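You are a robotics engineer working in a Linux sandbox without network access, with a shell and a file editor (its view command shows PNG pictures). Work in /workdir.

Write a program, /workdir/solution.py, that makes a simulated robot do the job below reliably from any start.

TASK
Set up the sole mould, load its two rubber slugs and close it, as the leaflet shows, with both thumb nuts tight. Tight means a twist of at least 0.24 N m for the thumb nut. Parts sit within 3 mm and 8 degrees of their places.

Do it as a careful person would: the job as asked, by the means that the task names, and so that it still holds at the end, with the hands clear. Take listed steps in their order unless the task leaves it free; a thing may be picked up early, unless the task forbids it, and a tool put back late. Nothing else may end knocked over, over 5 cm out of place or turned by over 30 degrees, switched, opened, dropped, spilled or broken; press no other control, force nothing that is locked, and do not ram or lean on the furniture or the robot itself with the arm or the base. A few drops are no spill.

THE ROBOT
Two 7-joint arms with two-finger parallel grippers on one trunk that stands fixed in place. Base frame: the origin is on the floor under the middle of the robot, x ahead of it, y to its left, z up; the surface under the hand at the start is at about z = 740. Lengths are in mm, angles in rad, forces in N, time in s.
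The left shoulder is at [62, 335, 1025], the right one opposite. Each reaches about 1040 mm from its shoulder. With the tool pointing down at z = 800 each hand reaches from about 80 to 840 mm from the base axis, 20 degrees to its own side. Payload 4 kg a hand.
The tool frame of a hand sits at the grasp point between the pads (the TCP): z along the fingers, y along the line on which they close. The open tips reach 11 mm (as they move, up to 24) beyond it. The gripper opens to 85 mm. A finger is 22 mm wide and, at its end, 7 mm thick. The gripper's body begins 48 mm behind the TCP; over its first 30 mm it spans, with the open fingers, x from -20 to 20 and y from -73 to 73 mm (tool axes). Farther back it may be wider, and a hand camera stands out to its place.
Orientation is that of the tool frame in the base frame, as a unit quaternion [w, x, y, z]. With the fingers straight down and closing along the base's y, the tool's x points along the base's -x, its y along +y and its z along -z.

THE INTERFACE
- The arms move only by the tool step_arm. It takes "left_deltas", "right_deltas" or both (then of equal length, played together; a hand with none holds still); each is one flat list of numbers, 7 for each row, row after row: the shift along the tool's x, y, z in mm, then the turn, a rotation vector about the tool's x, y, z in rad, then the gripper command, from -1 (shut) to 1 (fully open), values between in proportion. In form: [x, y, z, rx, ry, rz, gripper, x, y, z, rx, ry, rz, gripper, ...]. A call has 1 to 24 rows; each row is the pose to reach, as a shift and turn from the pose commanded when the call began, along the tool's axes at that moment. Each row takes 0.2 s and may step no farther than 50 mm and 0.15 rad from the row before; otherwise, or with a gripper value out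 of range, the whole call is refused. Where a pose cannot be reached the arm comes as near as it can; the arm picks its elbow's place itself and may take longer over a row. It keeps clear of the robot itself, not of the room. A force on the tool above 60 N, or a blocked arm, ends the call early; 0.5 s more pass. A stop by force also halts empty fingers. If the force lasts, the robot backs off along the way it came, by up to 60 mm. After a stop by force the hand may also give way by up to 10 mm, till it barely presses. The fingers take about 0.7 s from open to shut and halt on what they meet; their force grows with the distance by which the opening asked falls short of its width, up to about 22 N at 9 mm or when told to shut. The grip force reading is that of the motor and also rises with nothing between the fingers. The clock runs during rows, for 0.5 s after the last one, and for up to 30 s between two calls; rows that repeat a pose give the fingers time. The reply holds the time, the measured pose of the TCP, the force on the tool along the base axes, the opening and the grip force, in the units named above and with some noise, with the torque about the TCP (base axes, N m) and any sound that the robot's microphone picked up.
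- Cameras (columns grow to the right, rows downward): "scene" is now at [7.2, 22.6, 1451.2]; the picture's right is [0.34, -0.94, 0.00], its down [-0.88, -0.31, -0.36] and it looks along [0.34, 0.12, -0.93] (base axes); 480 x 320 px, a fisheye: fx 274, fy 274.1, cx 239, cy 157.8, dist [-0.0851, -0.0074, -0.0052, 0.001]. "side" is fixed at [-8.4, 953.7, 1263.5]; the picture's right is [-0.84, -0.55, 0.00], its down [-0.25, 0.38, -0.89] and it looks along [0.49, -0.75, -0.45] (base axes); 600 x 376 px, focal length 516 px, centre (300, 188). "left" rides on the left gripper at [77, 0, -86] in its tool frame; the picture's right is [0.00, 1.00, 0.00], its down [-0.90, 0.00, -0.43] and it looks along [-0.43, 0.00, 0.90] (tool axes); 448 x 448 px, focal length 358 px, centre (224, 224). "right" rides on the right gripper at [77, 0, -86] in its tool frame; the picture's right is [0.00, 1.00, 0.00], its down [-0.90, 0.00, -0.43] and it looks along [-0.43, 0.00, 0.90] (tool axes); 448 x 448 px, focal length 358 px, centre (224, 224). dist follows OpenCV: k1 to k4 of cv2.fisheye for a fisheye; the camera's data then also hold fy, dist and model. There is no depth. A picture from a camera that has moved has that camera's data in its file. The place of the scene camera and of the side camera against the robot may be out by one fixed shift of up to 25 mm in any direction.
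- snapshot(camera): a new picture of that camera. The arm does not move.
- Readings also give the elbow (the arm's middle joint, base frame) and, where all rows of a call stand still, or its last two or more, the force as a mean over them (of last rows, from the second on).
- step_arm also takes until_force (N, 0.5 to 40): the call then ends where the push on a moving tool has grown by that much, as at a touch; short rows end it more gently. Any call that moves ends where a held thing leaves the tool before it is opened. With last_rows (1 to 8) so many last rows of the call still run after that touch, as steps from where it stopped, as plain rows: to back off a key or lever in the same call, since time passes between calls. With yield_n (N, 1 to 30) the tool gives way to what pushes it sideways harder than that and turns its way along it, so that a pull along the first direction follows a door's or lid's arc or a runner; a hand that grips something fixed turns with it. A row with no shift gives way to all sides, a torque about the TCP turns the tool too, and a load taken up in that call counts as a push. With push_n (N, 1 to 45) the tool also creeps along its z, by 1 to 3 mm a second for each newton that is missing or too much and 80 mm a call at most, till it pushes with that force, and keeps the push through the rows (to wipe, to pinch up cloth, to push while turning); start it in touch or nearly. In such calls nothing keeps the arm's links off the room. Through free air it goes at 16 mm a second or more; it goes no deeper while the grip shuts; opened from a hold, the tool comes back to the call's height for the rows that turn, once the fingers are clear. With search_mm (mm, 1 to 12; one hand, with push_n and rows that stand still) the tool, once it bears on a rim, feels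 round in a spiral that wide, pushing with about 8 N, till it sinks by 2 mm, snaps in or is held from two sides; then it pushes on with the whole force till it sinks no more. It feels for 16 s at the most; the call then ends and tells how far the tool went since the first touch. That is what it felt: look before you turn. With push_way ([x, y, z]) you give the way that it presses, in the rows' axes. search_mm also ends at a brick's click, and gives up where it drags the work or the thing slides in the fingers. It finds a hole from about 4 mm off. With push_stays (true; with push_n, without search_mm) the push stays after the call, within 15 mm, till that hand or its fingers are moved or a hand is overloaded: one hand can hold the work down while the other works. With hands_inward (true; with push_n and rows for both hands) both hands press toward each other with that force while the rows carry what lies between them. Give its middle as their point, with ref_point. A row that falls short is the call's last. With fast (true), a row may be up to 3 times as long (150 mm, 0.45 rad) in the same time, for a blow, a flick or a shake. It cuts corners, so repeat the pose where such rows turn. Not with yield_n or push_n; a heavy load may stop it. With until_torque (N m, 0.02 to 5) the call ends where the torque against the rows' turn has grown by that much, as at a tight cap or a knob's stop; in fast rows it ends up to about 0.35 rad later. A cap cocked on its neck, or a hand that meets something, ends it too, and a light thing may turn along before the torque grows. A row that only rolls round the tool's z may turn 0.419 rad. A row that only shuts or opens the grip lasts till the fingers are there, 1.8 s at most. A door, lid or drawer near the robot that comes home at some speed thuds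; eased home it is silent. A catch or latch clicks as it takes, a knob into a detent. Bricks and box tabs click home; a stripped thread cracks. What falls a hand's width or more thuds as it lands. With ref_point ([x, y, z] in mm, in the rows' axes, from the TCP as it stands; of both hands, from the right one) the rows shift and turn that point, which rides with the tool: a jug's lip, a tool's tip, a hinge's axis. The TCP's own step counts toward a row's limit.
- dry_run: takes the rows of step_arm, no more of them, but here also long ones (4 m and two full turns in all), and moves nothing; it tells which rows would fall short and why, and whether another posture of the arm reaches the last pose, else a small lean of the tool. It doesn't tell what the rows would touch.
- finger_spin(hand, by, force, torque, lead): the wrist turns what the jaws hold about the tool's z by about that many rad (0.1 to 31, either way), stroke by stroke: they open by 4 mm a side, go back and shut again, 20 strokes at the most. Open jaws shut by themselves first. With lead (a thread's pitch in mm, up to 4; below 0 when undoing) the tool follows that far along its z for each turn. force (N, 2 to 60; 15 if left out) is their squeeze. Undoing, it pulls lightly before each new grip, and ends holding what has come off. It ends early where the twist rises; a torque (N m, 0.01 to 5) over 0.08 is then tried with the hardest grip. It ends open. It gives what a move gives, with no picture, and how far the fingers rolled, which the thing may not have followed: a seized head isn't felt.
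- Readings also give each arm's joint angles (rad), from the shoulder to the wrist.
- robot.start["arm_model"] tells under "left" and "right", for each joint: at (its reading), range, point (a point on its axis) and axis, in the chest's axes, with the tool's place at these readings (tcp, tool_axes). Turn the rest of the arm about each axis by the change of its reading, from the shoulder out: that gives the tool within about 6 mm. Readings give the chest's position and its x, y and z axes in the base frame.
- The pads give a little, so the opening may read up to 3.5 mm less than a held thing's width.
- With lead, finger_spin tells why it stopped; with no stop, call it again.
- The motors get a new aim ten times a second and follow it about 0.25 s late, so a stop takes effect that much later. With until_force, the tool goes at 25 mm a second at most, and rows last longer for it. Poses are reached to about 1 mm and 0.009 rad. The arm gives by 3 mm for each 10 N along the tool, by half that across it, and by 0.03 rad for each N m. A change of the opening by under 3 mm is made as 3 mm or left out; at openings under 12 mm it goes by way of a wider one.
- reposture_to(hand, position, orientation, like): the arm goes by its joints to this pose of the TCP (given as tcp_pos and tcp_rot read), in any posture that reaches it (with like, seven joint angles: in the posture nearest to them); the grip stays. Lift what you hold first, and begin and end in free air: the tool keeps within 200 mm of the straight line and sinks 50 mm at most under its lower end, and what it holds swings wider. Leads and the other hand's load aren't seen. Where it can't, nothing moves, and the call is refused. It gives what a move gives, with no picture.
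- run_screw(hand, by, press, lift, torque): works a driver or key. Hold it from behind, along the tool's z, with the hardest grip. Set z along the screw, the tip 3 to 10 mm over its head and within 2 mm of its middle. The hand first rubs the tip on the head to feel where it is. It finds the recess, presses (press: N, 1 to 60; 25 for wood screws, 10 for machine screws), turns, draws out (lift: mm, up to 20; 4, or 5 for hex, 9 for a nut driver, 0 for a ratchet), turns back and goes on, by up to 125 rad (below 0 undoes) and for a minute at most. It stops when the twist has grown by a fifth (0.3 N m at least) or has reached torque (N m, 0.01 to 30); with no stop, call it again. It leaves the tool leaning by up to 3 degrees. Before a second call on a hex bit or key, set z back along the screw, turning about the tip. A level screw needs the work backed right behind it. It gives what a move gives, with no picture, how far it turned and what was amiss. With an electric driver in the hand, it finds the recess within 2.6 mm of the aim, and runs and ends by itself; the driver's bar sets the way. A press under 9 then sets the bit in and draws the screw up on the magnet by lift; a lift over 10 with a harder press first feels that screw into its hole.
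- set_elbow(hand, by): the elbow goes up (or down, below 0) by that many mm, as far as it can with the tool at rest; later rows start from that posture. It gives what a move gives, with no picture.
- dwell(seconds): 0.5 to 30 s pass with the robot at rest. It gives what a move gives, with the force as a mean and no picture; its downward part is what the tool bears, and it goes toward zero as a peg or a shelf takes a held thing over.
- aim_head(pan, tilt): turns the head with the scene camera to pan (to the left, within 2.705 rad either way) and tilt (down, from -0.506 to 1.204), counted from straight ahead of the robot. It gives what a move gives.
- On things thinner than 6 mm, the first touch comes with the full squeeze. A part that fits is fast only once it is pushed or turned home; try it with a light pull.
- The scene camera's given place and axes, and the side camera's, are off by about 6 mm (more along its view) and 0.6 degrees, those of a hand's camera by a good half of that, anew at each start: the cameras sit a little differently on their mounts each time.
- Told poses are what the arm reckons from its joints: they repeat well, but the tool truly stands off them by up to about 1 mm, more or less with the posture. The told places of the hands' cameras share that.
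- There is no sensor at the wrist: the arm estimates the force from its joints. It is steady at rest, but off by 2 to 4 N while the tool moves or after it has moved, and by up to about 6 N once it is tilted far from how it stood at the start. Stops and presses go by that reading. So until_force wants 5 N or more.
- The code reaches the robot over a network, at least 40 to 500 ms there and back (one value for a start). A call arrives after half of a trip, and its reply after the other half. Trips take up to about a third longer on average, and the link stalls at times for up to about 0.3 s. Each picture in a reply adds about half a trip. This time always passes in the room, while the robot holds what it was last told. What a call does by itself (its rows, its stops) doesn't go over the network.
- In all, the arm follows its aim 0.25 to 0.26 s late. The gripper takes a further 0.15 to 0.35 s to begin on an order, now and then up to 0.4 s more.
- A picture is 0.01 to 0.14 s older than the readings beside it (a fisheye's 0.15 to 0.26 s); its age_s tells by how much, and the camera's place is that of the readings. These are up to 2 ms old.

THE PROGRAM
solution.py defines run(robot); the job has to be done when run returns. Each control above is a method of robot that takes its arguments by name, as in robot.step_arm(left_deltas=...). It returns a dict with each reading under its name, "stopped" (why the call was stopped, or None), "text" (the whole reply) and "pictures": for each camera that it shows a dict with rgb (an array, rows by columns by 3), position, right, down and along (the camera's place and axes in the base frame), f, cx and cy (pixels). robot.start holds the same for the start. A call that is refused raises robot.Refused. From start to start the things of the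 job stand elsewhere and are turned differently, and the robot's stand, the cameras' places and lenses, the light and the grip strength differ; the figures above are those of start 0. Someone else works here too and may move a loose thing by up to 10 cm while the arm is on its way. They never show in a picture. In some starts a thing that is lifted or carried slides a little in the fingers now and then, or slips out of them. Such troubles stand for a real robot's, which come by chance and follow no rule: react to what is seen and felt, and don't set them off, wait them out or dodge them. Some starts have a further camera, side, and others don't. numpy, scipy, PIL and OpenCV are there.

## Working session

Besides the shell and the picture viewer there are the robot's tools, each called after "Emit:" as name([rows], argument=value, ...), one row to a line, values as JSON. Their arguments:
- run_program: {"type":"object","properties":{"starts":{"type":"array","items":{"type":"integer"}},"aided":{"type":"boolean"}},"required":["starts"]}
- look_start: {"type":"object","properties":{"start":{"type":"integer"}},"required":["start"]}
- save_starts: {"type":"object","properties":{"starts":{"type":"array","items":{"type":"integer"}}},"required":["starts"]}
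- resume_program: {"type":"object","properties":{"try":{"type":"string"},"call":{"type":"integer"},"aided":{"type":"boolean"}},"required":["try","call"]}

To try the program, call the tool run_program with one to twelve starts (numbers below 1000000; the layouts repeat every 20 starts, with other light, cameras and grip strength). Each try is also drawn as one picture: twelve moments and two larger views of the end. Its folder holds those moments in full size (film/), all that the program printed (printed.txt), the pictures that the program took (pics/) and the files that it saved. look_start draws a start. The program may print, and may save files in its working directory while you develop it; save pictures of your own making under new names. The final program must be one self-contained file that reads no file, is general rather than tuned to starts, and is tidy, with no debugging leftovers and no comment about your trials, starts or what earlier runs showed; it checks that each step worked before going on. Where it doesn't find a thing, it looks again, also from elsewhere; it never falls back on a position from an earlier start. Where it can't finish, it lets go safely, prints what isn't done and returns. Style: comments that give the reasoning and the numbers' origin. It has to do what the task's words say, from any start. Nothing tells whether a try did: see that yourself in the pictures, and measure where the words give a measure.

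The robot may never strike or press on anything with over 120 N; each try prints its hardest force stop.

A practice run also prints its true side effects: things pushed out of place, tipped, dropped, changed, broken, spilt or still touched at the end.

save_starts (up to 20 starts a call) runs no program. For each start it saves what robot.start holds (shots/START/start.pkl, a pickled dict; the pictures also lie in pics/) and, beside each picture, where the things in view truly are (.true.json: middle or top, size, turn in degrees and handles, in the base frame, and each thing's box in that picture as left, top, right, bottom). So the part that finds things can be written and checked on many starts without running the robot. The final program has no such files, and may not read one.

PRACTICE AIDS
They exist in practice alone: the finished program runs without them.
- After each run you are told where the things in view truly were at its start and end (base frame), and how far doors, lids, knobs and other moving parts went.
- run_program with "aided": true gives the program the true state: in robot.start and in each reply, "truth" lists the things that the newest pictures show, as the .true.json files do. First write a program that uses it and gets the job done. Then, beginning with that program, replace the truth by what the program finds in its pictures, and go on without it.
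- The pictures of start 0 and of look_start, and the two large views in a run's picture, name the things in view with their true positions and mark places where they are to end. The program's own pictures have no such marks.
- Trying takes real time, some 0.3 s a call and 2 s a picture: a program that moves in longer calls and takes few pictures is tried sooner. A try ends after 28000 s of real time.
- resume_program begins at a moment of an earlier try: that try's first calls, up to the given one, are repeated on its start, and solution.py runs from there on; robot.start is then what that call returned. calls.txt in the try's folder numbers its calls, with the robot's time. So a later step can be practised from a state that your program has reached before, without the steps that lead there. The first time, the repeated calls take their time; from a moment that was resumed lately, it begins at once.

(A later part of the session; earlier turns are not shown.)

```bash
cd /workdir && cat src/c_vision.py
```

```text
# ----------------------------------------------------------------------------
# Matching models to hand-camera pictures
# ----------------------------------------------------------------------------
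TABLE = 740.0

# A material's colour is a stretch in the plane of log(red / green) and
# log(blue / green), after the table's green has been brought to TABLE_GREEN:
# its two ends, its width, and the range of its green level. Metals run from
# pale in a highlight to deep in the shade.
TABLE_GREEN = (-0.24, -0.205, 140)
COLOURS = {
    "stripe": ((0.7, -0.08), (1.0, -0.1), 0.12, (15, 200)),
    "red": ((0.7, -0.2), (1.3, -0.3), 0.15, (8, 200)),
    "blue": ((-0.35, 0.45), (-0.7, 0.9), 0.15, (10, 220)),
    "brass": ((0.08, -0.5), (0.24, -1.2), 0.10, (20, 400)),
    "copper": ((0.27, -0.33), (0.65, -0.85), 0.07, (25, 400)),
    "wood": ((0.15, -0.24), (0.20, -0.36), 0.05, (40, 240)),
    "rubber": ((0.09, -0.09), (0.17, -0.18), 0.04, (50, 240)),
    "silver": ((-0.07, -0.01), (0.0, 0.01), 0.035, (70, 400)),
    "black": ((-0.1, -0.04), (0.0, 0.03), 0.03, (15, 125)),
    "steel": ((-0.12, -0.08), (0.0, 0.03), 0.05, (30, 400)),
    "table": ((-0.27, -0.25), (-0.18, -0.15), 0.05, (40, 240)),
}
RANDOM = np.random.default_rng(0)
BINS = 8  # edges are sorted by direction, 22.5 degrees to a bin


def tip(width):
    """How far the fingertips stand beyond the TCP: each swings on a 57 mm link."""
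    return 24.3 - 57 + np.sqrt(57 ** 2 - ((width - 12) / 2) ** 2)


def finger_solids(width):
    """Pads, their backs and the links, in tool axes, measured in pictures of the hand."""
    y, z = width / 2, tip(width)
    solids = []
    for side in (-1, 1):
        links = [(y, z - 37.5), (y + 16, z - 37.5), (y + 33, z - 44), (68, -90), (6, -80)]
        solids += [block((-11, 11), (side * y, side * (y + 7.5)), (z - 37.5, z)),
                   block((-7.5, 7.5), (side * (y + 7.5), side * (y + 14)), (z - 37.5, z - 6)),
                   Solid([(x, side * b, c) for b, c in links for x in ((-15, 15) if c > z - 40 else (-20, 20))])]
    return solids


def pad_edges(width):
    """The clearest lines of the two pads, as rows of edges in tool axes."""
    z0, z1, rows = tip(width) - 37.5, tip(width), []
    lines = [((11, 1.4, z0 + 3), (11, 1.4, z1 - 2)), ((11, 6.55, z0 + 3), (11, 6.55, z1 - 2)),
             ((11, 2.4, z0), (11, 5.6, z0)), ((-6, 0, z1), (6, 0, z1)), ((-8, 0, z0), (8, 0, z0)),
             ((-11, 0, z0 + 3), (-11, 0, z1 - 5))]
    for (one, other), side in itertools.product(lines, (-1, 1)):
        points = (np.linspace(one, other, 8) + (0, width / 2, 0)) * (1, side, 1)
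        rows += [np.r_[point, unit(points[-1] - points[0]), -UP, -UP, 0] for point in points]
    return np.array(rows)


def colour_gains(images):
    """Gains that bring the table, the one large green thing in view, to its standard colour."""
    pixels = np.vstack([image[::4, ::4].reshape(-1, 3) for image in images]).astype(float) + 1
    red, green, blue = pixels[(pixels[:, 1] > 1.1 * pixels[:, [0, 2]].max(1)) & (pixels[:, 1] > 50)].T
    standard = np.exp([TABLE_GREEN[0], 0, TABLE_GREEN[1]]) * TABLE_GREEN[2]
    return standard / np.median(green) / (np.median(red / green), 1, np.median(blue / green))


class View:
    """One picture of a hand camera. Its hand holds the camera's pose in tool axes and its colour gains."""

    def __init__(self, picture, hand):
        self.picture = picture
        self.hand, self.tool, self.width = hand, hand.pose.copy(), hand.width
        self.image, self.f = np.asarray(picture["rgb"]), picture["f"]
        self.centre = np.array([picture["cx"], picture["cy"]]) - 0.5
        self.limit = np.array(self.image.shape[1::-1]) - 1
        self.colours = {}
        self.find_edges()
        self.clear()

    @property
    def pose(self):
        return self.tool @ self.hand.camera

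    def find_edges(self):
        """Thin colour edges to a fraction of a pixel and, by direction, the nearest one to each pixel."""
        image = cv2.GaussianBlur(self.image.astype(np.float32), (0, 0), 0.7)
        gx, gy = cv2.Scharr(image, -1, 1, 0) / 32, cv2.Scharr(image, -1, 0, 1) / 32
        xx, yy, xy = dot(gx, gx), dot(gy, gy), 2 * dot(gx, gy)
        strength = np.sqrt((xx + yy + np.hypot(xx - yy, xy)) / 2)
        a, b = cv2.GaussianBlur(xx - yy, (0, 0), 1), cv2.GaussianBlur(xy, (0, 0), 1)
        steady, angle = np.sqrt(np.hypot(a, b)), np.arctan2(b, a) / 2
        v, u = np.indices(strength.shape, np.float32)
        nx, ny = np.cos(angle), np.sin(angle)
        far_back, back, ahead, far_ahead = [cv2.remap(strength, u + s * nx, v + s * ny, cv2.INTER_LINEAR)
                                            for s in (-2.5, -1, 1, 2.5)]
        # The median is the grain. The rim of a soft shadow is a ramp, not a ridge.
        floor = 1.8 * np.median(steady) + 0.012 * image.mean(2)
        on = (strength > back) & (strength >= ahead) & (steady > floor)
        on &= strength - np.minimum(far_back, far_ahead) > 0.7 * floor
        _, labels, stats, _ = cv2.connectedComponentsWithStats(on.astype(np.uint8))
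        on &= stats[labels, cv2.CC_STAT_AREA] >= 4
        s = (ahead - back) / (2 * np.maximum(2 * strength - back - ahead, 1e-6))
        exact = np.dstack([u + s * nx, v + s * ny])
        self.nearest = np.full((BINS, *on.shape, 2), 127, np.int8)  # the way there, in 1/8 px
        for i in range(BINS):
            chosen = on & (np.cos(2 * (angle - i * np.pi / BINS)) > np.cos(2 * np.pi / BINS))
            if chosen.any():
                _, labels = cv2.distanceTransformWithLabels((~chosen).astype(np.uint8), cv2.DIST_L2, 5,
                                                            labelType=cv2.DIST_LABEL_PIXEL)
                way = exact[chosen][labels - 1] - np.dstack([u, v])
                self.nearest[i] = np.clip(np.round(8 * way), -127, 127)

    def colour(self, name):
        """How well each pixel fits a material, from 0 to 1."""
        if name not in self.colours:
            one, other, width, (dark, bright) = COLOURS[name]
            image = cv2.GaussianBlur(self.image.astype(np.float32), (0, 0), 1.2) * self.hand.gains
            logs = np.log(image + 6)
            off, stretch = logs[..., ::2] - logs[..., 1:2] - one, np.subtract(other, one)
            off -= np.clip(off @ stretch / (stretch @ stretch), 0, 1)[..., None] * stretch
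            fits = np.exp(-dot(off, off) / (2 * width ** 2)) * (image[..., 1] > dark) * (image[..., 1] < bright)
            if name in ("silver", "steel"):  # where these shine, they go beyond the camera's range
                fits[(self.image.max(2) > 248) & (self.image.min(2) > 200)] = 1
            self.colours[name] = fits.astype(np.float16)
        return self.colours[name]

    def clear(self):
        """Forget all that was drawn into the view but the fingers."""
        self.depth = np.full(self.image.shape[:2], 5000, np.float32)
        self.draw(finger_solids(self.width), self.tool, 1.0)

    def draw(self, solids, T, grow=0.0):
        """Enter solids in the depth map, which tells what is hidden behind them."""
        M = inv(T) @ self.pose
        for solid in solids:
            corners = apply(inv(M), solid.corners)
            pixels = corners[:, :2] / np.maximum(corners[:, 2:], 1) * self.f + self.centre
            u0, v0 = np.clip(pixels.min(0) - 4, 0, self.limit).astype(int)
            u1, v1 = np.clip(pixels.max(0) + 4, 0, self.limit).astype(int)
            if u0 < u1 and v0 < v1 and corners[:, 2].max() > 1:
                v, u = np.mgrid[v0:v1 + 1:2, u0:u1 + 1:2] + 0.5
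                rays = np.dstack([(np.dstack([u, v]) - self.centre) / self.f, np.ones(u.shape)])
                enter, leave = solid.span(M[:3, 3], rays @ M[:3, :3].T, grow)
                hits = np.where((enter < leave) & (enter > 0), enter, 5000).repeat(2, 0).repeat(2, 1)
                window = self.depth[v0:v1 + 1, u0:u1 + 1]
                np.minimum(window, hits[:window.shape[0], :window.shape[1]], out=window)

    def pixels(self, points):
        """For points in the camera's axes: place in the picture, nearest pixel, and whether in sight."""
        exact = points[..., :2] / np.maximum(points[..., 2:], 1) * self.f + self.centre
        whole = np.clip(np.rint(exact), 0, self.limit).astype(int)
        u, v = whole[..., 0], whole[..., 1]
        seen = (u > 2) & (v > 2) & (u < self.limit[0] - 2) & (v < self.limit[1] - 2) & (points[..., 2] > 30)
        return exact, whole, seen & (self.depth[v, u] > points[..., 2] - 3)

    def sees(self, points):
        return self.pixels(apply(inv(self.pose), points))[2]

    def match(self, edges, poses):
        """Compare model edges with the picture's, for many poses at once.

        For each pose and edge: whether it is in sight, the distance to the
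        nearest edge of the same direction and the part of it across the edge
        (pixels), the point, and how the edge moves in the picture as that
        point moves (camera axes).
        """
        M = inv(self.pose) @ poses
        turned = M[:, :3, :3].transpose(0, 2, 1)
        points, ways = edges[:, :3] @ turned + M[:, None, :3, 3], edges[:, 3:6] @ turned
        eye = -(turned @ M[:, :3, 3:])[..., 0]
        facing = ((eye @ edges[:, 6:9].T > dot(edges[:, :3], edges[:, 6:9]))
                  | (eye @ edges[:, 9:12].T > dot(edges[:, :3], edges[:, 9:12])))
        across = np.cross(points, ways)
        barrel = edges[:, 12] > 0
        if barrel.any():
            # The line of sight grazes a barrel a little short of its widest.
            radius, aside, way = edges[barrel, 12:], across[:, barrel], ways[:, barrel]
            near = np.minimum(radius / np.maximum(norm(aside), 1e-6)[..., None], 1)
            points[:, barrel] += radius * (unit(aside) * np.sqrt(1 - near ** 2) + np.cross(unit(aside), way) * near)
            across[:, barrel] = np.cross(points[:, barrel], way)
            facing[:, barrel] = near[..., 0] < 0.3
        across /= np.maximum(norm(across[..., :2]), 1e-6)[..., None]
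        exact, whole, seen = self.pixels(points)
        bins = np.rint(np.arctan2(across[..., 1], across[..., 0]) * BINS / np.pi).astype(int) % BINS
        way = self.nearest[bins, whole[..., 1], whole[..., 0]] / 8 + whole - exact
        miss = dot(way, across[..., :2])
        distance = np.sqrt(miss ** 2 + 0.3 * np.maximum(dot(way, way) - miss ** 2 - 0.5, 0))
        return facing & seen, distance, miss, points, across * self.f / np.maximum(points[..., 2:], 1)

    def tint(self, shape, skin, poses):
        """Summed colour fit and count of the skin points that face upwards and are in sight.

        Metal sides mirror the green table, so only upper faces show a part's own colour.
        """
        M = inv(self.pose) @ poses
        turned = M[:, :3, :3].transpose(0, 2, 1)
        points = skin[:, :3] @ turned + M[:, None, :3, 3]
        _, whole, seen = self.pixels(points)
        seen &= (poses[:, 2, :3] @ skin[:, 3:].T > 0.7) & (dot(skin[:, 3:] @ turned, unit(points)) < -0.3)
        return (self.colour(shape.colour)[whole[..., 1], whole[..., 0]] * seen).sum(1, dtype=float), seen.sum(1)


def unhidden(shape, T, view):
    """The edges that the thing does not hide from this view by itself."""
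    edges = shape.edges
    ways = apply(inv(T), view.pose[:3, 3]) - edges[:, :3]
    free = np.ones(len(edges), bool)
    for solid in shape.solids:
        enter, leave = solid.span(edges[:, :3], unit(ways), -0.6)
        free &= (enter > leave) | (leave < 3) | ((edges[:, 12] > 0) & (enter < 0))
    return edges[free]


def agreement(distance, scale):
    return 1 / (1 + (distance / scale) ** 2) ** 2


def pull(view, edges, poses, scale):
    """One view's share of a least-squares step.

    Returns weights, misses, and their slopes against a move of the thing
    (base axes, about its middle) and against a move of the camera (its axes).
    """
    seen, distance, miss, points, slope = view.match(edges, poses)
    # Neighbouring edge points share their errors: a view counts as some 40 readings.
    weight = seen * agreement(distance, scale) / scale ** 2 * 40 / np.maximum(seen.sum(1, keepdims=True), 40)
    middle = apply(inv(view.pose), poses[:, None, :3, 3])
    to_base = view.pose[:3, :3].T
    moved = np.concatenate([slope @ to_base, np.radians(np.cross(points - middle, slope)) @ to_base], -1)
    return weight, miss, moved, points, slope


def stepped(poses, steps):
    out = poses.copy()
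    out[:, :3, 3] += steps[:, :3]
    out[:, :3, :3] = spin(steps[:, 3:]) @ poses[:, :3, :3]
    return out


def offsets(poses, others):
    return np.hstack([poses[:, :3, 3] - others[:, :3, 3],
                      rotvec(poses[:, :3, :3] @ others[:, :3, :3].transpose(0, 2, 1))])


def stiffness(give, axes=np.eye(3)):
    """The weight of what is known beforehand: give is its spread in x, y, z and about them."""
    frame = np.kron(np.eye(2), axes)
    return frame @ np.diag(1 / np.square(give, dtype=float)) @ frame.T


def fit(views, edges, poses, known, scales, anchors=None):
    """Draw poses onto the pictures' edges, reaching less far (in pixels) at each step."""
    anchors = poses if anchors is None else anchors
    for scale in scales:
        lhs, rhs = known, offsets(anchors, poses) @ known
        for view, some in zip(views, edges):
            weight, miss, moved, _, _ = pull(view, some, poses, scale)
            weighted = (moved * weight[..., None]).transpose(0, 2, 1)
            lhs, rhs = lhs + weighted @ moved, rhs + (weighted @ miss[..., None])[..., 0]
        poses = stepped(poses, np.linalg.solve(lhs, rhs[..., None])[..., 0])
    return poses


def rate(shape, views, edges, skin, poses, scale):
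    """Share of a thing's edges that the pictures show, and share of its skin with the right colour."""
    hits = count = tinted = area = 0
    for view, some in zip(views, edges):
        seen, distance = view.match(some, poses)[:2]
        hits, count = hits + (seen * agreement(distance, scale)).sum(1), count + seen.sum(1)
        a, b = view.tint(shape, skin, poses)
        tinted, area = tinted + a, area + b
    return hits / np.maximum(count, 0.2 * len(edges[0]) + 1), tinted / np.maximum(area, 1)


def thinned(rows, n):
    return rows[RANDOM.permutation(len(rows))[:n]]


def scatter(T, n, spread, axes=np.eye(3)):
    """T itself and n - 1 random poses round it."""
    steps = (RANDOM.normal(size=(n, 6)) * spread) @ np.kron(np.eye(2), axes).T
    steps[0] = 0
    return stepped(np.repeat(T[None], n, axis=0), steps)


def best_of(shape, views, seeds, known, anchors=None, scale=1.8):
    """Let many guesses settle on a sample of the edges, and keep the best."""
    up = seeds[0, 2, :3]
    edges = [thinned(shape.edges[np.maximum(shape.edges[:, 6:9] @ up, shape.edges[:, 9:12] @ up) > -0.8], 130)]
    edges, skin = edges * len(views), thinned(shape.skin[shape.skin[:, 3:] @ up > 0.3], 80)
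    poses = fit(views, edges, seeds, known, (8, 6, 4, 3, 2, 2), anchors)
    outline, tint = rate(shape, views, edges, skin, poses, scale)
    return poses[np.argmax(outline * (0.3 + tint))]


def refine(shape, views, T, known, anchor=None, scale=1.8):
    """The exact pose near T, with the ratings of its outline and its colour."""
    edges = [unhidden(shape, T, view) for view in views]
    poses = fit(views, edges, T[None], known, np.array([1.7, 1.1, 0.8, 0.6, 0.6]) * scale,
                None if anchor is None else anchor[None])
    outline, tint = rate(shape, views, edges, shape.skin, poses, scale)
    return poses[0], outline[0], tint[0]
```

```bash
cd /workdir && cat src/d_scene.py
```

```text
# ----------------------------------------------------------------------------
# What stands where
# ----------------------------------------------------------------------------
PARTS = (LID, SILVER, RED, TOE, HEEL, INSERT, NUT, SLUG, COLLAR, GUIDE_PIN, CORE_PIN)
TABLE_AREA = ((120, -620), (1000, 900))  # all that the hands can reach or sweep
FLAT = stiffness((20, 20, 0.05, 0.02, 0.02, 20))
FREE = stiffness((15, 15, 3, 10, 10, 20))
ON_SIDE, UPSIDE_DOWN = turn(y=90), turn(x=180)


class Thing:
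    def __init__(self, shape, T, score=1.0):
        self.shape, self.pose, self.score = shape, T, score

    @property
    def place(self):
        return self.pose[:3, 3]

    def contains(self, points):
        local = apply(inv(self.pose), points)
        return any((local @ solid.planes[:, :3].T + solid.planes[:, 3] < 0).all(1).any()
                   for solid in self.shape.solids)

    def overlaps(self, other):
        return any(a.contains(apply(b.pose, [solid.corners.mean(0) for solid in b.shape.solids]))
                   for a, b in ((self, other), (other, self)))


class Relief:
    """The height of the table and the given things over a grid."""

    def __init__(self, things, area=TABLE_AREA, step=3.0):
        self.low, self.step = np.array(area[0], float), step
        self.grid = np.dstack(np.meshgrid(*[np.arange(a, b, step) for a, b in zip(*area)], indexing="ij"))
        self.height = np.full(self.grid.shape[:2], TABLE, np.float32)
        self.widened = {}
        for thing in things:
            for solid in thing.shape.solids:
                corners = apply(thing.pose, solid.corners)
                window = tuple(slice(a.min(), a.max() + 1) for a in self.cells(corners))
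                above = np.insert(self.grid[window], 2, 2000, axis=2)
                enter, leave = solid.span(apply(inv(thing.pose), above), -thing.pose[2, :3])
                self.height[window] = np.maximum(self.height[window], np.where(enter < leave, 2000 - enter, 0))

    def cells(self, points):
        index = np.clip(np.rint((points[..., :2] - self.low) / self.step), 0, np.array(self.height.shape) - 1)
        return index[..., 0].astype(int), index[..., 1].astype(int)

    def disc(self, radius):
        return cv2.getStructuringElement(cv2.MORPH_ELLIPSE, (2 * int(round(radius / self.step)) + 1,) * 2)

    def under(self, points, margin=0):
        """The greatest height within margin of each point."""
        if margin not in self.widened:
            self.widened[margin] = cv2.dilate(self.height, self.disc(margin))
        return self.widened[margin][self.cells(points)]

    def headroom(self, poses, points, margin):
        """For each pose, the least height over the relief of some points that ride on it."""
        points = points @ poses[:, :3, :3].transpose(0, 2, 1) + poses[:, None, :3, 3]
        return (points[..., 2] - self.under(points, margin)).min(1)

    def floor(self):
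        """The heights without what is too narrow to lie on, such as pins and racks."""
        return cv2.morphologyEx(self.height, cv2.MORPH_OPEN, self.disc(16))


def around(point, radius):
    return np.maximum(point[:2] - radius, TABLE_AREA[0]), np.minimum(point[:2] + radius, TABLE_AREA[1])


def rests(shape):
    """The ways in which a thing may be found lying."""
    if shape is NUT:
        return np.eye(4), ON_SIDE, UPSIDE_DOWN
    return (np.eye(4), ON_SIDE) if shape.repeats == 0 else (np.eye(4),)


def shown(view, thing):
    """The share of a thing that a view has in sight."""
    points = apply(thing.pose, thing.shape.edges[::3, :3])
    return view.sees(points[points[:, 2] >= np.median(points[:, 2]) - 0.5]).mean()


def best_views(views, thing, count=4):
    worth = [shown(view, thing) / norm(view.pose[:3, 3] - thing.place) for view in views]
    return [views[i] for i in np.argsort(worth)[::-1][:count] if worth[i] > 0.3 * max(worth)]


def colour_map(colour, views, points):
    """How well a grid of points shows a colour; near views count most."""
    total, count = np.zeros((2, *points.shape[:2]), np.float32)
    for view in views:
        local = apply(inv(view.pose), points)
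        _, whole, seen = view.pixels(local)
        weight = seen * (250 / np.maximum(norm(local), 100)) ** 2
        total += weight * view.colour(colour)[whole[..., 1], whole[..., 0]]
        count += weight
    return total / np.maximum(count, 0.3)


def guesses(shape, rest, views, relief, free):
    """Likely poses on the free cells of a relief: where a map of the thing's colour fits its plan.

    Polished steel has no colour of its own and is sought by its edges instead.
    """
    skin = apply(rest, shape.skin[shape.skin[:, 3:] @ rest[2, :3] > 0.7, :3])
    level = relief.floor() + shape.depth(rest)
    period = shape.repeats if abs(rest[2, 2]) > 0.5 else 180
    reach = norm(skin[:, :2]).max()
    yaws = np.arange(0, max(period, 1), np.clip(400 / reach, 4, 30))
    maps = np.zeros((len(yaws), *level.shape), np.float32)
    if shape.colour == "steel":
        edges = [thinned(shape.edges[shape.edges[:, 12] > 0], 16)] * len(views)
        poses = np.tile(np.eye(4), (free.sum(), 1, 1))
        poses[:, :3, 3] = np.c_[relief.grid[free], level[free]]
        for one, yaw in zip(maps, yaws):
            poses[:, :3, :3] = (turn(z=yaw) @ rest)[:3, :3]
            one[free] = rate(shape, views, edges, shape.skin[:0], poses, 5)[0]
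    else:
        colour = free * colour_map(shape.colour, views, np.dstack([relief.grid, level + skin[:, 2].mean()]))
        half = int(reach / relief.step) + 4
        for one, yaw in zip(maps, yaws):
            inside = np.zeros((2 * half + 1,) * 2, np.float32)
            inside[tuple((np.rint(apply(turn(z=yaw), skin)[:, :2] / relief.step).astype(int) + half).T)] = 1
            inside = cv2.morphologyEx(inside, cv2.MORPH_CLOSE, relief.disc(shape.step * 0.6))
            beside = cv2.dilate(inside, relief.disc(10)) - cv2.dilate(inside, relief.disc(4))
            one[:] = cv2.filter2D(colour, -1, inside / inside.sum() - 0.7 * beside / beside.sum())
    best = maps.max(0)
    peaks = np.argwhere((best == cv2.dilate(best, relief.disc(np.clip(reach / 2, 6, 20)))) & (best > 0.12))
    peaks = sorted(map(tuple, peaks), key=lambda cell: -best[cell])[:4 if shape.repeats else 10]
    return [shift(*relief.grid[cell], level[cell]) @ turn(z=yaws[maps[:, cell[0], cell[1]].argmax()]) @ rest
            for cell in peaks]


def score(outline, tint):
    return outline * min(1.0, 0.25 + 1.5 * tint)


def levelled(T):
    """The nearest pose with the thing's own z upright, upside down or level."""
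    axis = T[:3, 2]
    aim = UP * np.sign(axis[2]) if abs(axis[2]) > 0.64 else unit(axis * (1, 1, 0))
    return pose(T[:3, 3], spin(swing(axis, aim)) @ T[:3, :3])


def settle(shape, views, guess, others):
    """Search round a rough pose for a thing that rests on the table or on the others.

    Height and lean show poorly in a picture, but a thing must have support:
    it lies flat on one of the levels under it or leans across a step.
    """
    ground = Relief(others, around(guess[:3, 3], shape.radius + 45), 1.5)
    points = np.vstack([shape.edges[:, :3], shape.skin[:, :3]])
    flat, n, slack = levelled(guess), 24 if shape.repeats == 0 else 80, 2 + shape.radius / 15
    near = norm(ground.grid - guess[:2, 3]) < shape.radius + 4
    found = []

    def seeds_round(T, count, tilt):
        seeds = scatter(T, count, (slack, slack, 0, tilt, tilt, 6))
        if shape.repeats == 360 or (abs(flat[2, 2]) < 0.5 and shape in (GUIDE_PIN, NUT)):
            seeds[1::2, :3, :3] = spin([0, 0, 180]) @ seeds[1::2, :3, :3]
        return seeds

    levels, cells = np.unique(np.r_[ground.floor()[near], ground.height[near]].round(1), return_counts=True)
    for level in levels[cells > 0.08 * cells.sum()]:
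        seeds = seeds_round(raised(flat, level + shape.depth(flat) - flat[2, 3]), n, 0)
        T, *ratings = refine(shape, views, best_of(shape, views, seeds, FLAT), FLAT)
        # A standing pin may be in a hole; all else needs its middle over the level and nothing higher under it.
        in_hole = shape in (CORE_PIN, GUIDE_PIN) and abs(T[2, 2]) > 0.5
        sunk = 0 if in_hole else np.percentile(ground.under(apply(T, points)), 85) - level
        fault = max(sunk, level - ground.under(T[:3, 3], int(shape.radius / 4) + 1))
        found.append(Thing(shape, T, score(*ratings) + 0.04 - 0.02 * max(fault, 0)))
    if np.ptp(ground.height[near]) > 2:
        seeds = np.r_[guess[None], seeds_round(flat, 4 * n, 6 if shape.radius > 60 else 22)]
        seeds[:, 2, 3] -= ground.headroom(seeds, points, 0)
        T, *ratings = refine(shape, views, best_of(shape, views, seeds, FREE), FREE)
        afloat, sunk = ground.headroom(T[None], points, 2)[0], -ground.headroom(T[None], 0.85 * points, 0)[0]
        found.append(Thing(shape, T, score(*ratings) - 0.02 * max(afloat - 1, sunk - 1, 0)))
    return max(found, key=lambda thing: thing.score)


def sighting(view, edges, T, known, error):
    """A pose in the camera's axes and the root of its weight; error adds what the picture cannot tell."""
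    weight, _, moved = [a[0] for a in pull(view, edges, T[None], 0.7)[:3]]
    spread = np.linalg.inv(moved.T * weight @ moved + known) + np.diag(np.repeat(error, 3)) ** 2
    return view, inv(view.pose) @ T, np.linalg.inv(np.linalg.cholesky(spread))


def sight_pads(hand, views):
    """Where the hand's own open fingers stand from its camera. In the mean of many pictures only they are sharp."""
    view = View({**views[-1].picture, "rgb": np.mean([view.image for view in views], axis=0)}, hand)
    view.tool, view.depth[:] = views[-1].tool, 5000
    edges, known = pad_edges(np.mean([view.width for view in views])), stiffness((5, 5, 5, 0.3, 0.3, 0.3))
    poses = fit([view], [edges], scatter(view.tool, 400, (4, 4, 4, 0, 0, 0)), known, (8, 6, 4, 3, 2, 1.5, 1, 1))
    ratings = agreement(view.match(edges, poses)[1], 1.5).mean(1)
    if ratings.max() < 0.5:
        raise Trouble(f"the {hand.side} camera does not make out its fingers")
    hand.pads = sighting(view, edges, poses[ratings.argmax()], known, (0.1, 0.3))
    hand.camera = inv(hand.pads[1])


def calibrate(hands, views, fixtures):
    """Solve for the cameras' seats on their mounts together with the places of some fixtures.

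    A mount is out by some 3 mm and 0.35 degrees. The pads fix it near the
    fingers. Farther off, each picture tells where a fixture stands from the
    camera, and pictures from different sides agree only if the mount is right.
    """
    loose, sightings = stiffness((8, 8, 8, 0.7, 0.7, 2)), []
    for (i, thing), view in itertools.product(enumerate(fixtures), views):
        if shown(view, thing) > 0.7:
            seeds = scatter(thing.pose, 40, (4, 4, 2, 0, 0, 0.5))
            T, outline, _ = refine(thing.shape, [view], best_of(thing.shape, [view], seeds, loose), loose)
            if outline > 0.45:
                sightings.append((i, *sighting(view, unhidden(thing.shape, T, view), T, loose, (0.7, 0.1))))

    def unpack(x):
        steps = np.zeros((len(fixtures), 6))
        steps[:, [0, 1, 5]] = x[12:].reshape(-1, 3)
        return ({hand: hand.told_camera @ pose(row[:3], spin(row[3:])) for hand, row in zip(hands, x[:12].reshape(2, 6))},
                stepped(np.array([thing.pose for thing in fixtures]), steps))

    def misses(x):
        cameras, poses = unpack(x)
        pairs = [(poses[i], *rest) for i, *rest in sightings] + [(hand.pads[0].tool, *hand.pads) for hand in hands]
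        return np.concatenate([x[:12] / np.tile([4, 4, 4, 0.3, 0.3, 0.3], 2), x[12:] / 20] + [
            root @ offsets((view.tool @ cameras[view.hand] @ seen)[None], T[None])[0] for T, view, seen, root in pairs])

    errors = [inv(hand.told_camera) @ hand.camera for hand in hands]
    x = np.concatenate([np.r_[E[:3, 3], rotvec(E[:3, :3])] for E in errors] + [np.zeros(3 * len(fixtures))])
    cameras, poses = unpack(least_squares(misses, x, loss="cauchy", f_scale=2).x)
    for hand in hands:
        hand.camera = cameras[hand]
    for thing, T in zip(fixtures, poses):
        thing.pose = T
    return sightings  #DEV


def sight_rim(view, T, diameter):
    """By how much a level hole lies off the place T where it is expected."""
    rim = Shape("rim", None, 1.2).mark(circle(diameter / 2, n=32), 0).edges
    found = fit([view], [rim], T[None], stiffness((0.8, 0.8, 0.02, 0.01, 0.01, 0.01)), (3, 2, 1.5, 1.2, 1.2))
    seen, distance = view.match(rim, found)[:2]
    note('rim', off=found[0, :3, 3] - T[:3, 3], seen=seen.mean(), fits=(seen * agreement(distance, 1.8)).mean())  #DEV
    return (found[0, :3, 3] - T[:3, 3]) * ((seen * agreement(distance, 1.8)).mean() > 0.2)


def search(shape, views, guess, spread, n):
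    """Find a large, flat fixture near a guess."""
    near = best_views(views, Thing(shape, guess), 7)
    if not near:
        return Thing(shape, guess, 0.0)
    skin = thinned(shape.skin[shape.skin[:, 5] > 0.7], 100)
    # A long edge fits at many places along it, so each direction is then searched by itself.
    for x, y, yaw in ((spread, spread, 4), (2.4 * spread, 1, 0.3), (1, spread / 2, 1)):
        seeds = scatter(guess, 10 * n, (x, y, 0, 0, 0, yaw), guess[:3, :3])
        tinted, area = np.sum([view.tint(shape, skin, seeds) for view in near], axis=0)
        seeds = np.r_[guess[None], seeds[np.argsort(-tinted / (area + 20))[:n]], seeds[1:n]]
        guess = best_of(shape, near, seeds, FLAT, scale=3)
    T, *ratings = refine(shape, near, guess, FLAT, scale=3)
    return Thing(shape, T, score(*ratings))


def find_base(views):
    """The base is known by its red stripe, and may lie on either side of it."""
    relief = Relief([])
    found = [search(BASE, views, guess @ flip, 8, 15) for flip in (np.eye(4), shift(y=-120) @ turn(z=180))
             for guess in guesses(BASE, np.eye(4), views, relief, relief.height > 0)]
    if not any(thing.score > 0.5 for thing in found):
        raise Trouble("the mould's base is not in sight")
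    return max(found, key=lambda thing: thing.score)


class Scene:
    def __init__(self):
        self.fixtures = []  # base, mats, racks, leaflet
        self.fitted = {}    # for each filled seat, its part
        self.loose = []
        self.missed = []    # things that a closer look did not find
        self.rim = None     # the table's edges, as lines with outward normals

    def things(self, without=None):
        return [thing for thing in (*self.fixtures, *self.fitted.values(), *self.loose) if thing is not without]

    def kind(self, shape):
        """The loose things of a shape, the surest first."""
        return sorted((thing for thing in self.loose if thing.shape is shape), key=lambda thing: -thing.score)

    def fixture(self, shape):
        return next((thing for thing in self.fixtures if thing.shape is shape), None)

    def draw(self, views, things):
        for view in views:
            view.clear()
            for thing in things:
                if thing.shape is not MAT:
                    view.draw(thing.shape.solids, thing.pose)

    def on_table(self, points, margin=0):
        return (points[..., :2] @ self.rim[:, :2].T + self.rim[:, 2] < -margin).all(-1)

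    def find_fixtures(self, hands, views):
        """Find the table's edges and the base, then the rest of the station round it."""
        def beside(shape, x, y, z, spread, n):
            guess = raised(self.mould(), TABLE - self.mould()[2, 3]) @ shift(x, y, z) @ pose(shape.origin)
            return search(shape, views, guess, spread, n)

        self.draw(views, [])
        relief = Relief([])
        green = colour_map("table", views, np.dstack([relief.grid, relief.height])) > 0.5
        green = cv2.morphologyEx(green.astype(np.uint8), cv2.MORPH_OPEN, relief.disc(12)) > 0
        self.rim = ConvexHull(relief.grid[green]).equations
        self.fixtures = [find_base(views)]
        # The station keeps its plan; these places, in the mould's axes, are only where each search begins.
        self.fixtures += [beside(CORE_RACK, 290, 30, 9, 8, 40), beside(GUIDE_RACK, 290, 85, 9, 8, 40)]
        calibrate(hands, views, self.fixtures)
        mats = [beside(MAT, x, -40, 0, 15, 50) for x in (-290, 290)]
        rest = Thing(LID_REST, mats[0].pose @ shift(0, 85, 8))
        self.fixtures += [*mats, rest, beside(LEAFLET, 25, 160, 0, 25, 100)]

    def sharpen(self, hands, views):
        """With pictures from all sides, the cameras' mounts and the fixtures come out to about 1 mm."""
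        self.draw(views, [self.fixture(LEAFLET)])
        calibrate(hands, views, self.fixtures[:3])
        for thing in self.fixtures:
            if thing.shape in (MAT, LEAFLET):
                thing.pose = refine(thing.shape, best_views(views, thing, 8), thing.pose, FLAT, scale=2.5)[0]
        self.fixture(LID_REST).pose = self.fixture(MAT).pose @ shift(0, 85, 8)

    def mould(self):
        """The axes in which the parts are drawn."""
        return self.fixture(BASE).pose @ pose(-BASE.origin)

    def move_mould(self, T):
        """The base stands loose; what is fitted goes with it."""
        move = T @ inv(self.fixture(BASE).pose)
        for thing in (self.fixture(BASE), *self.fitted.values()):
            thing.pose = move @ thing.pose

    def racked_pins(self):
        """Where guide pins would stand in the racks; pictures have to confirm them."""
        return [Thing(GUIDE_PIN, rack.pose @ shift(x, y, GUIDE_PIN.origin[2] - rack.shape.origin[2]))
                for rack in self.fixtures if rack.shape is GUIDE_RACK for x, y in RACK_HOLES]

    def discover(self, views, shapes, area=TABLE_AREA):
        """Add the things of these shapes that the views show in an area."""
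        self.draw(views, self.things())
        # Parts of like colour and size compete for the same patch; large ones go first.
        for (colour, _), alike in itertools.groupby(shapes, lambda shape: (shape.colour, shape.repeats == 0)):
            relief = Relief(self.things(), area)
            taken = self.things() + [Thing(HANDLE, thing.pose) for thing in self.things() if thing.shape is LID]
            taken = [thing for thing in taken if thing.shape.colour == colour or thing.shape is LEAFLET]
            free = (Relief(taken, area).under(relief.grid, 4) == TABLE) & self.on_table(relief.grid)
            found = []
            for shape in alike:
                for rest in rests(shape):
                    for guess in guesses(shape, rest, views, relief, free):
                        near = best_views(views, Thing(shape, guess))
                        if near:
                            found.append(settle(shape, near, guess, self.things()))
            for thing in found:
                # Any dark strip looks like a collar on its side, and a place that has misled once may do so again.
                thing.score -= 0.15 * ((thing.shape is COLLAR and 60 < lean(thing.pose) < 120) + sum(
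                    other.shape is thing.shape and norm(other.place - thing.place) < 12 for other in self.missed))
            for thing in sorted(found, key=lambda thing: -thing.score):
                rivals = [other for other in self.loose if other.overlaps(thing)]
                if self.on_table(thing.place, 5) and all(other.shape.radius < thing.shape.radius / 2 for other in rivals):
                    note('cand', thing, views=best_views(views, thing)[:2], quiet=thing.score < 0.4)  #DEV
                    if thing.score > max([0.5] + [other.score for other in rivals]):
                        self.loose = [other for other in self.loose if other not in rivals] + [thing]
                        for view in views:
                            view.draw(thing.shape.solids, thing.pose)
```

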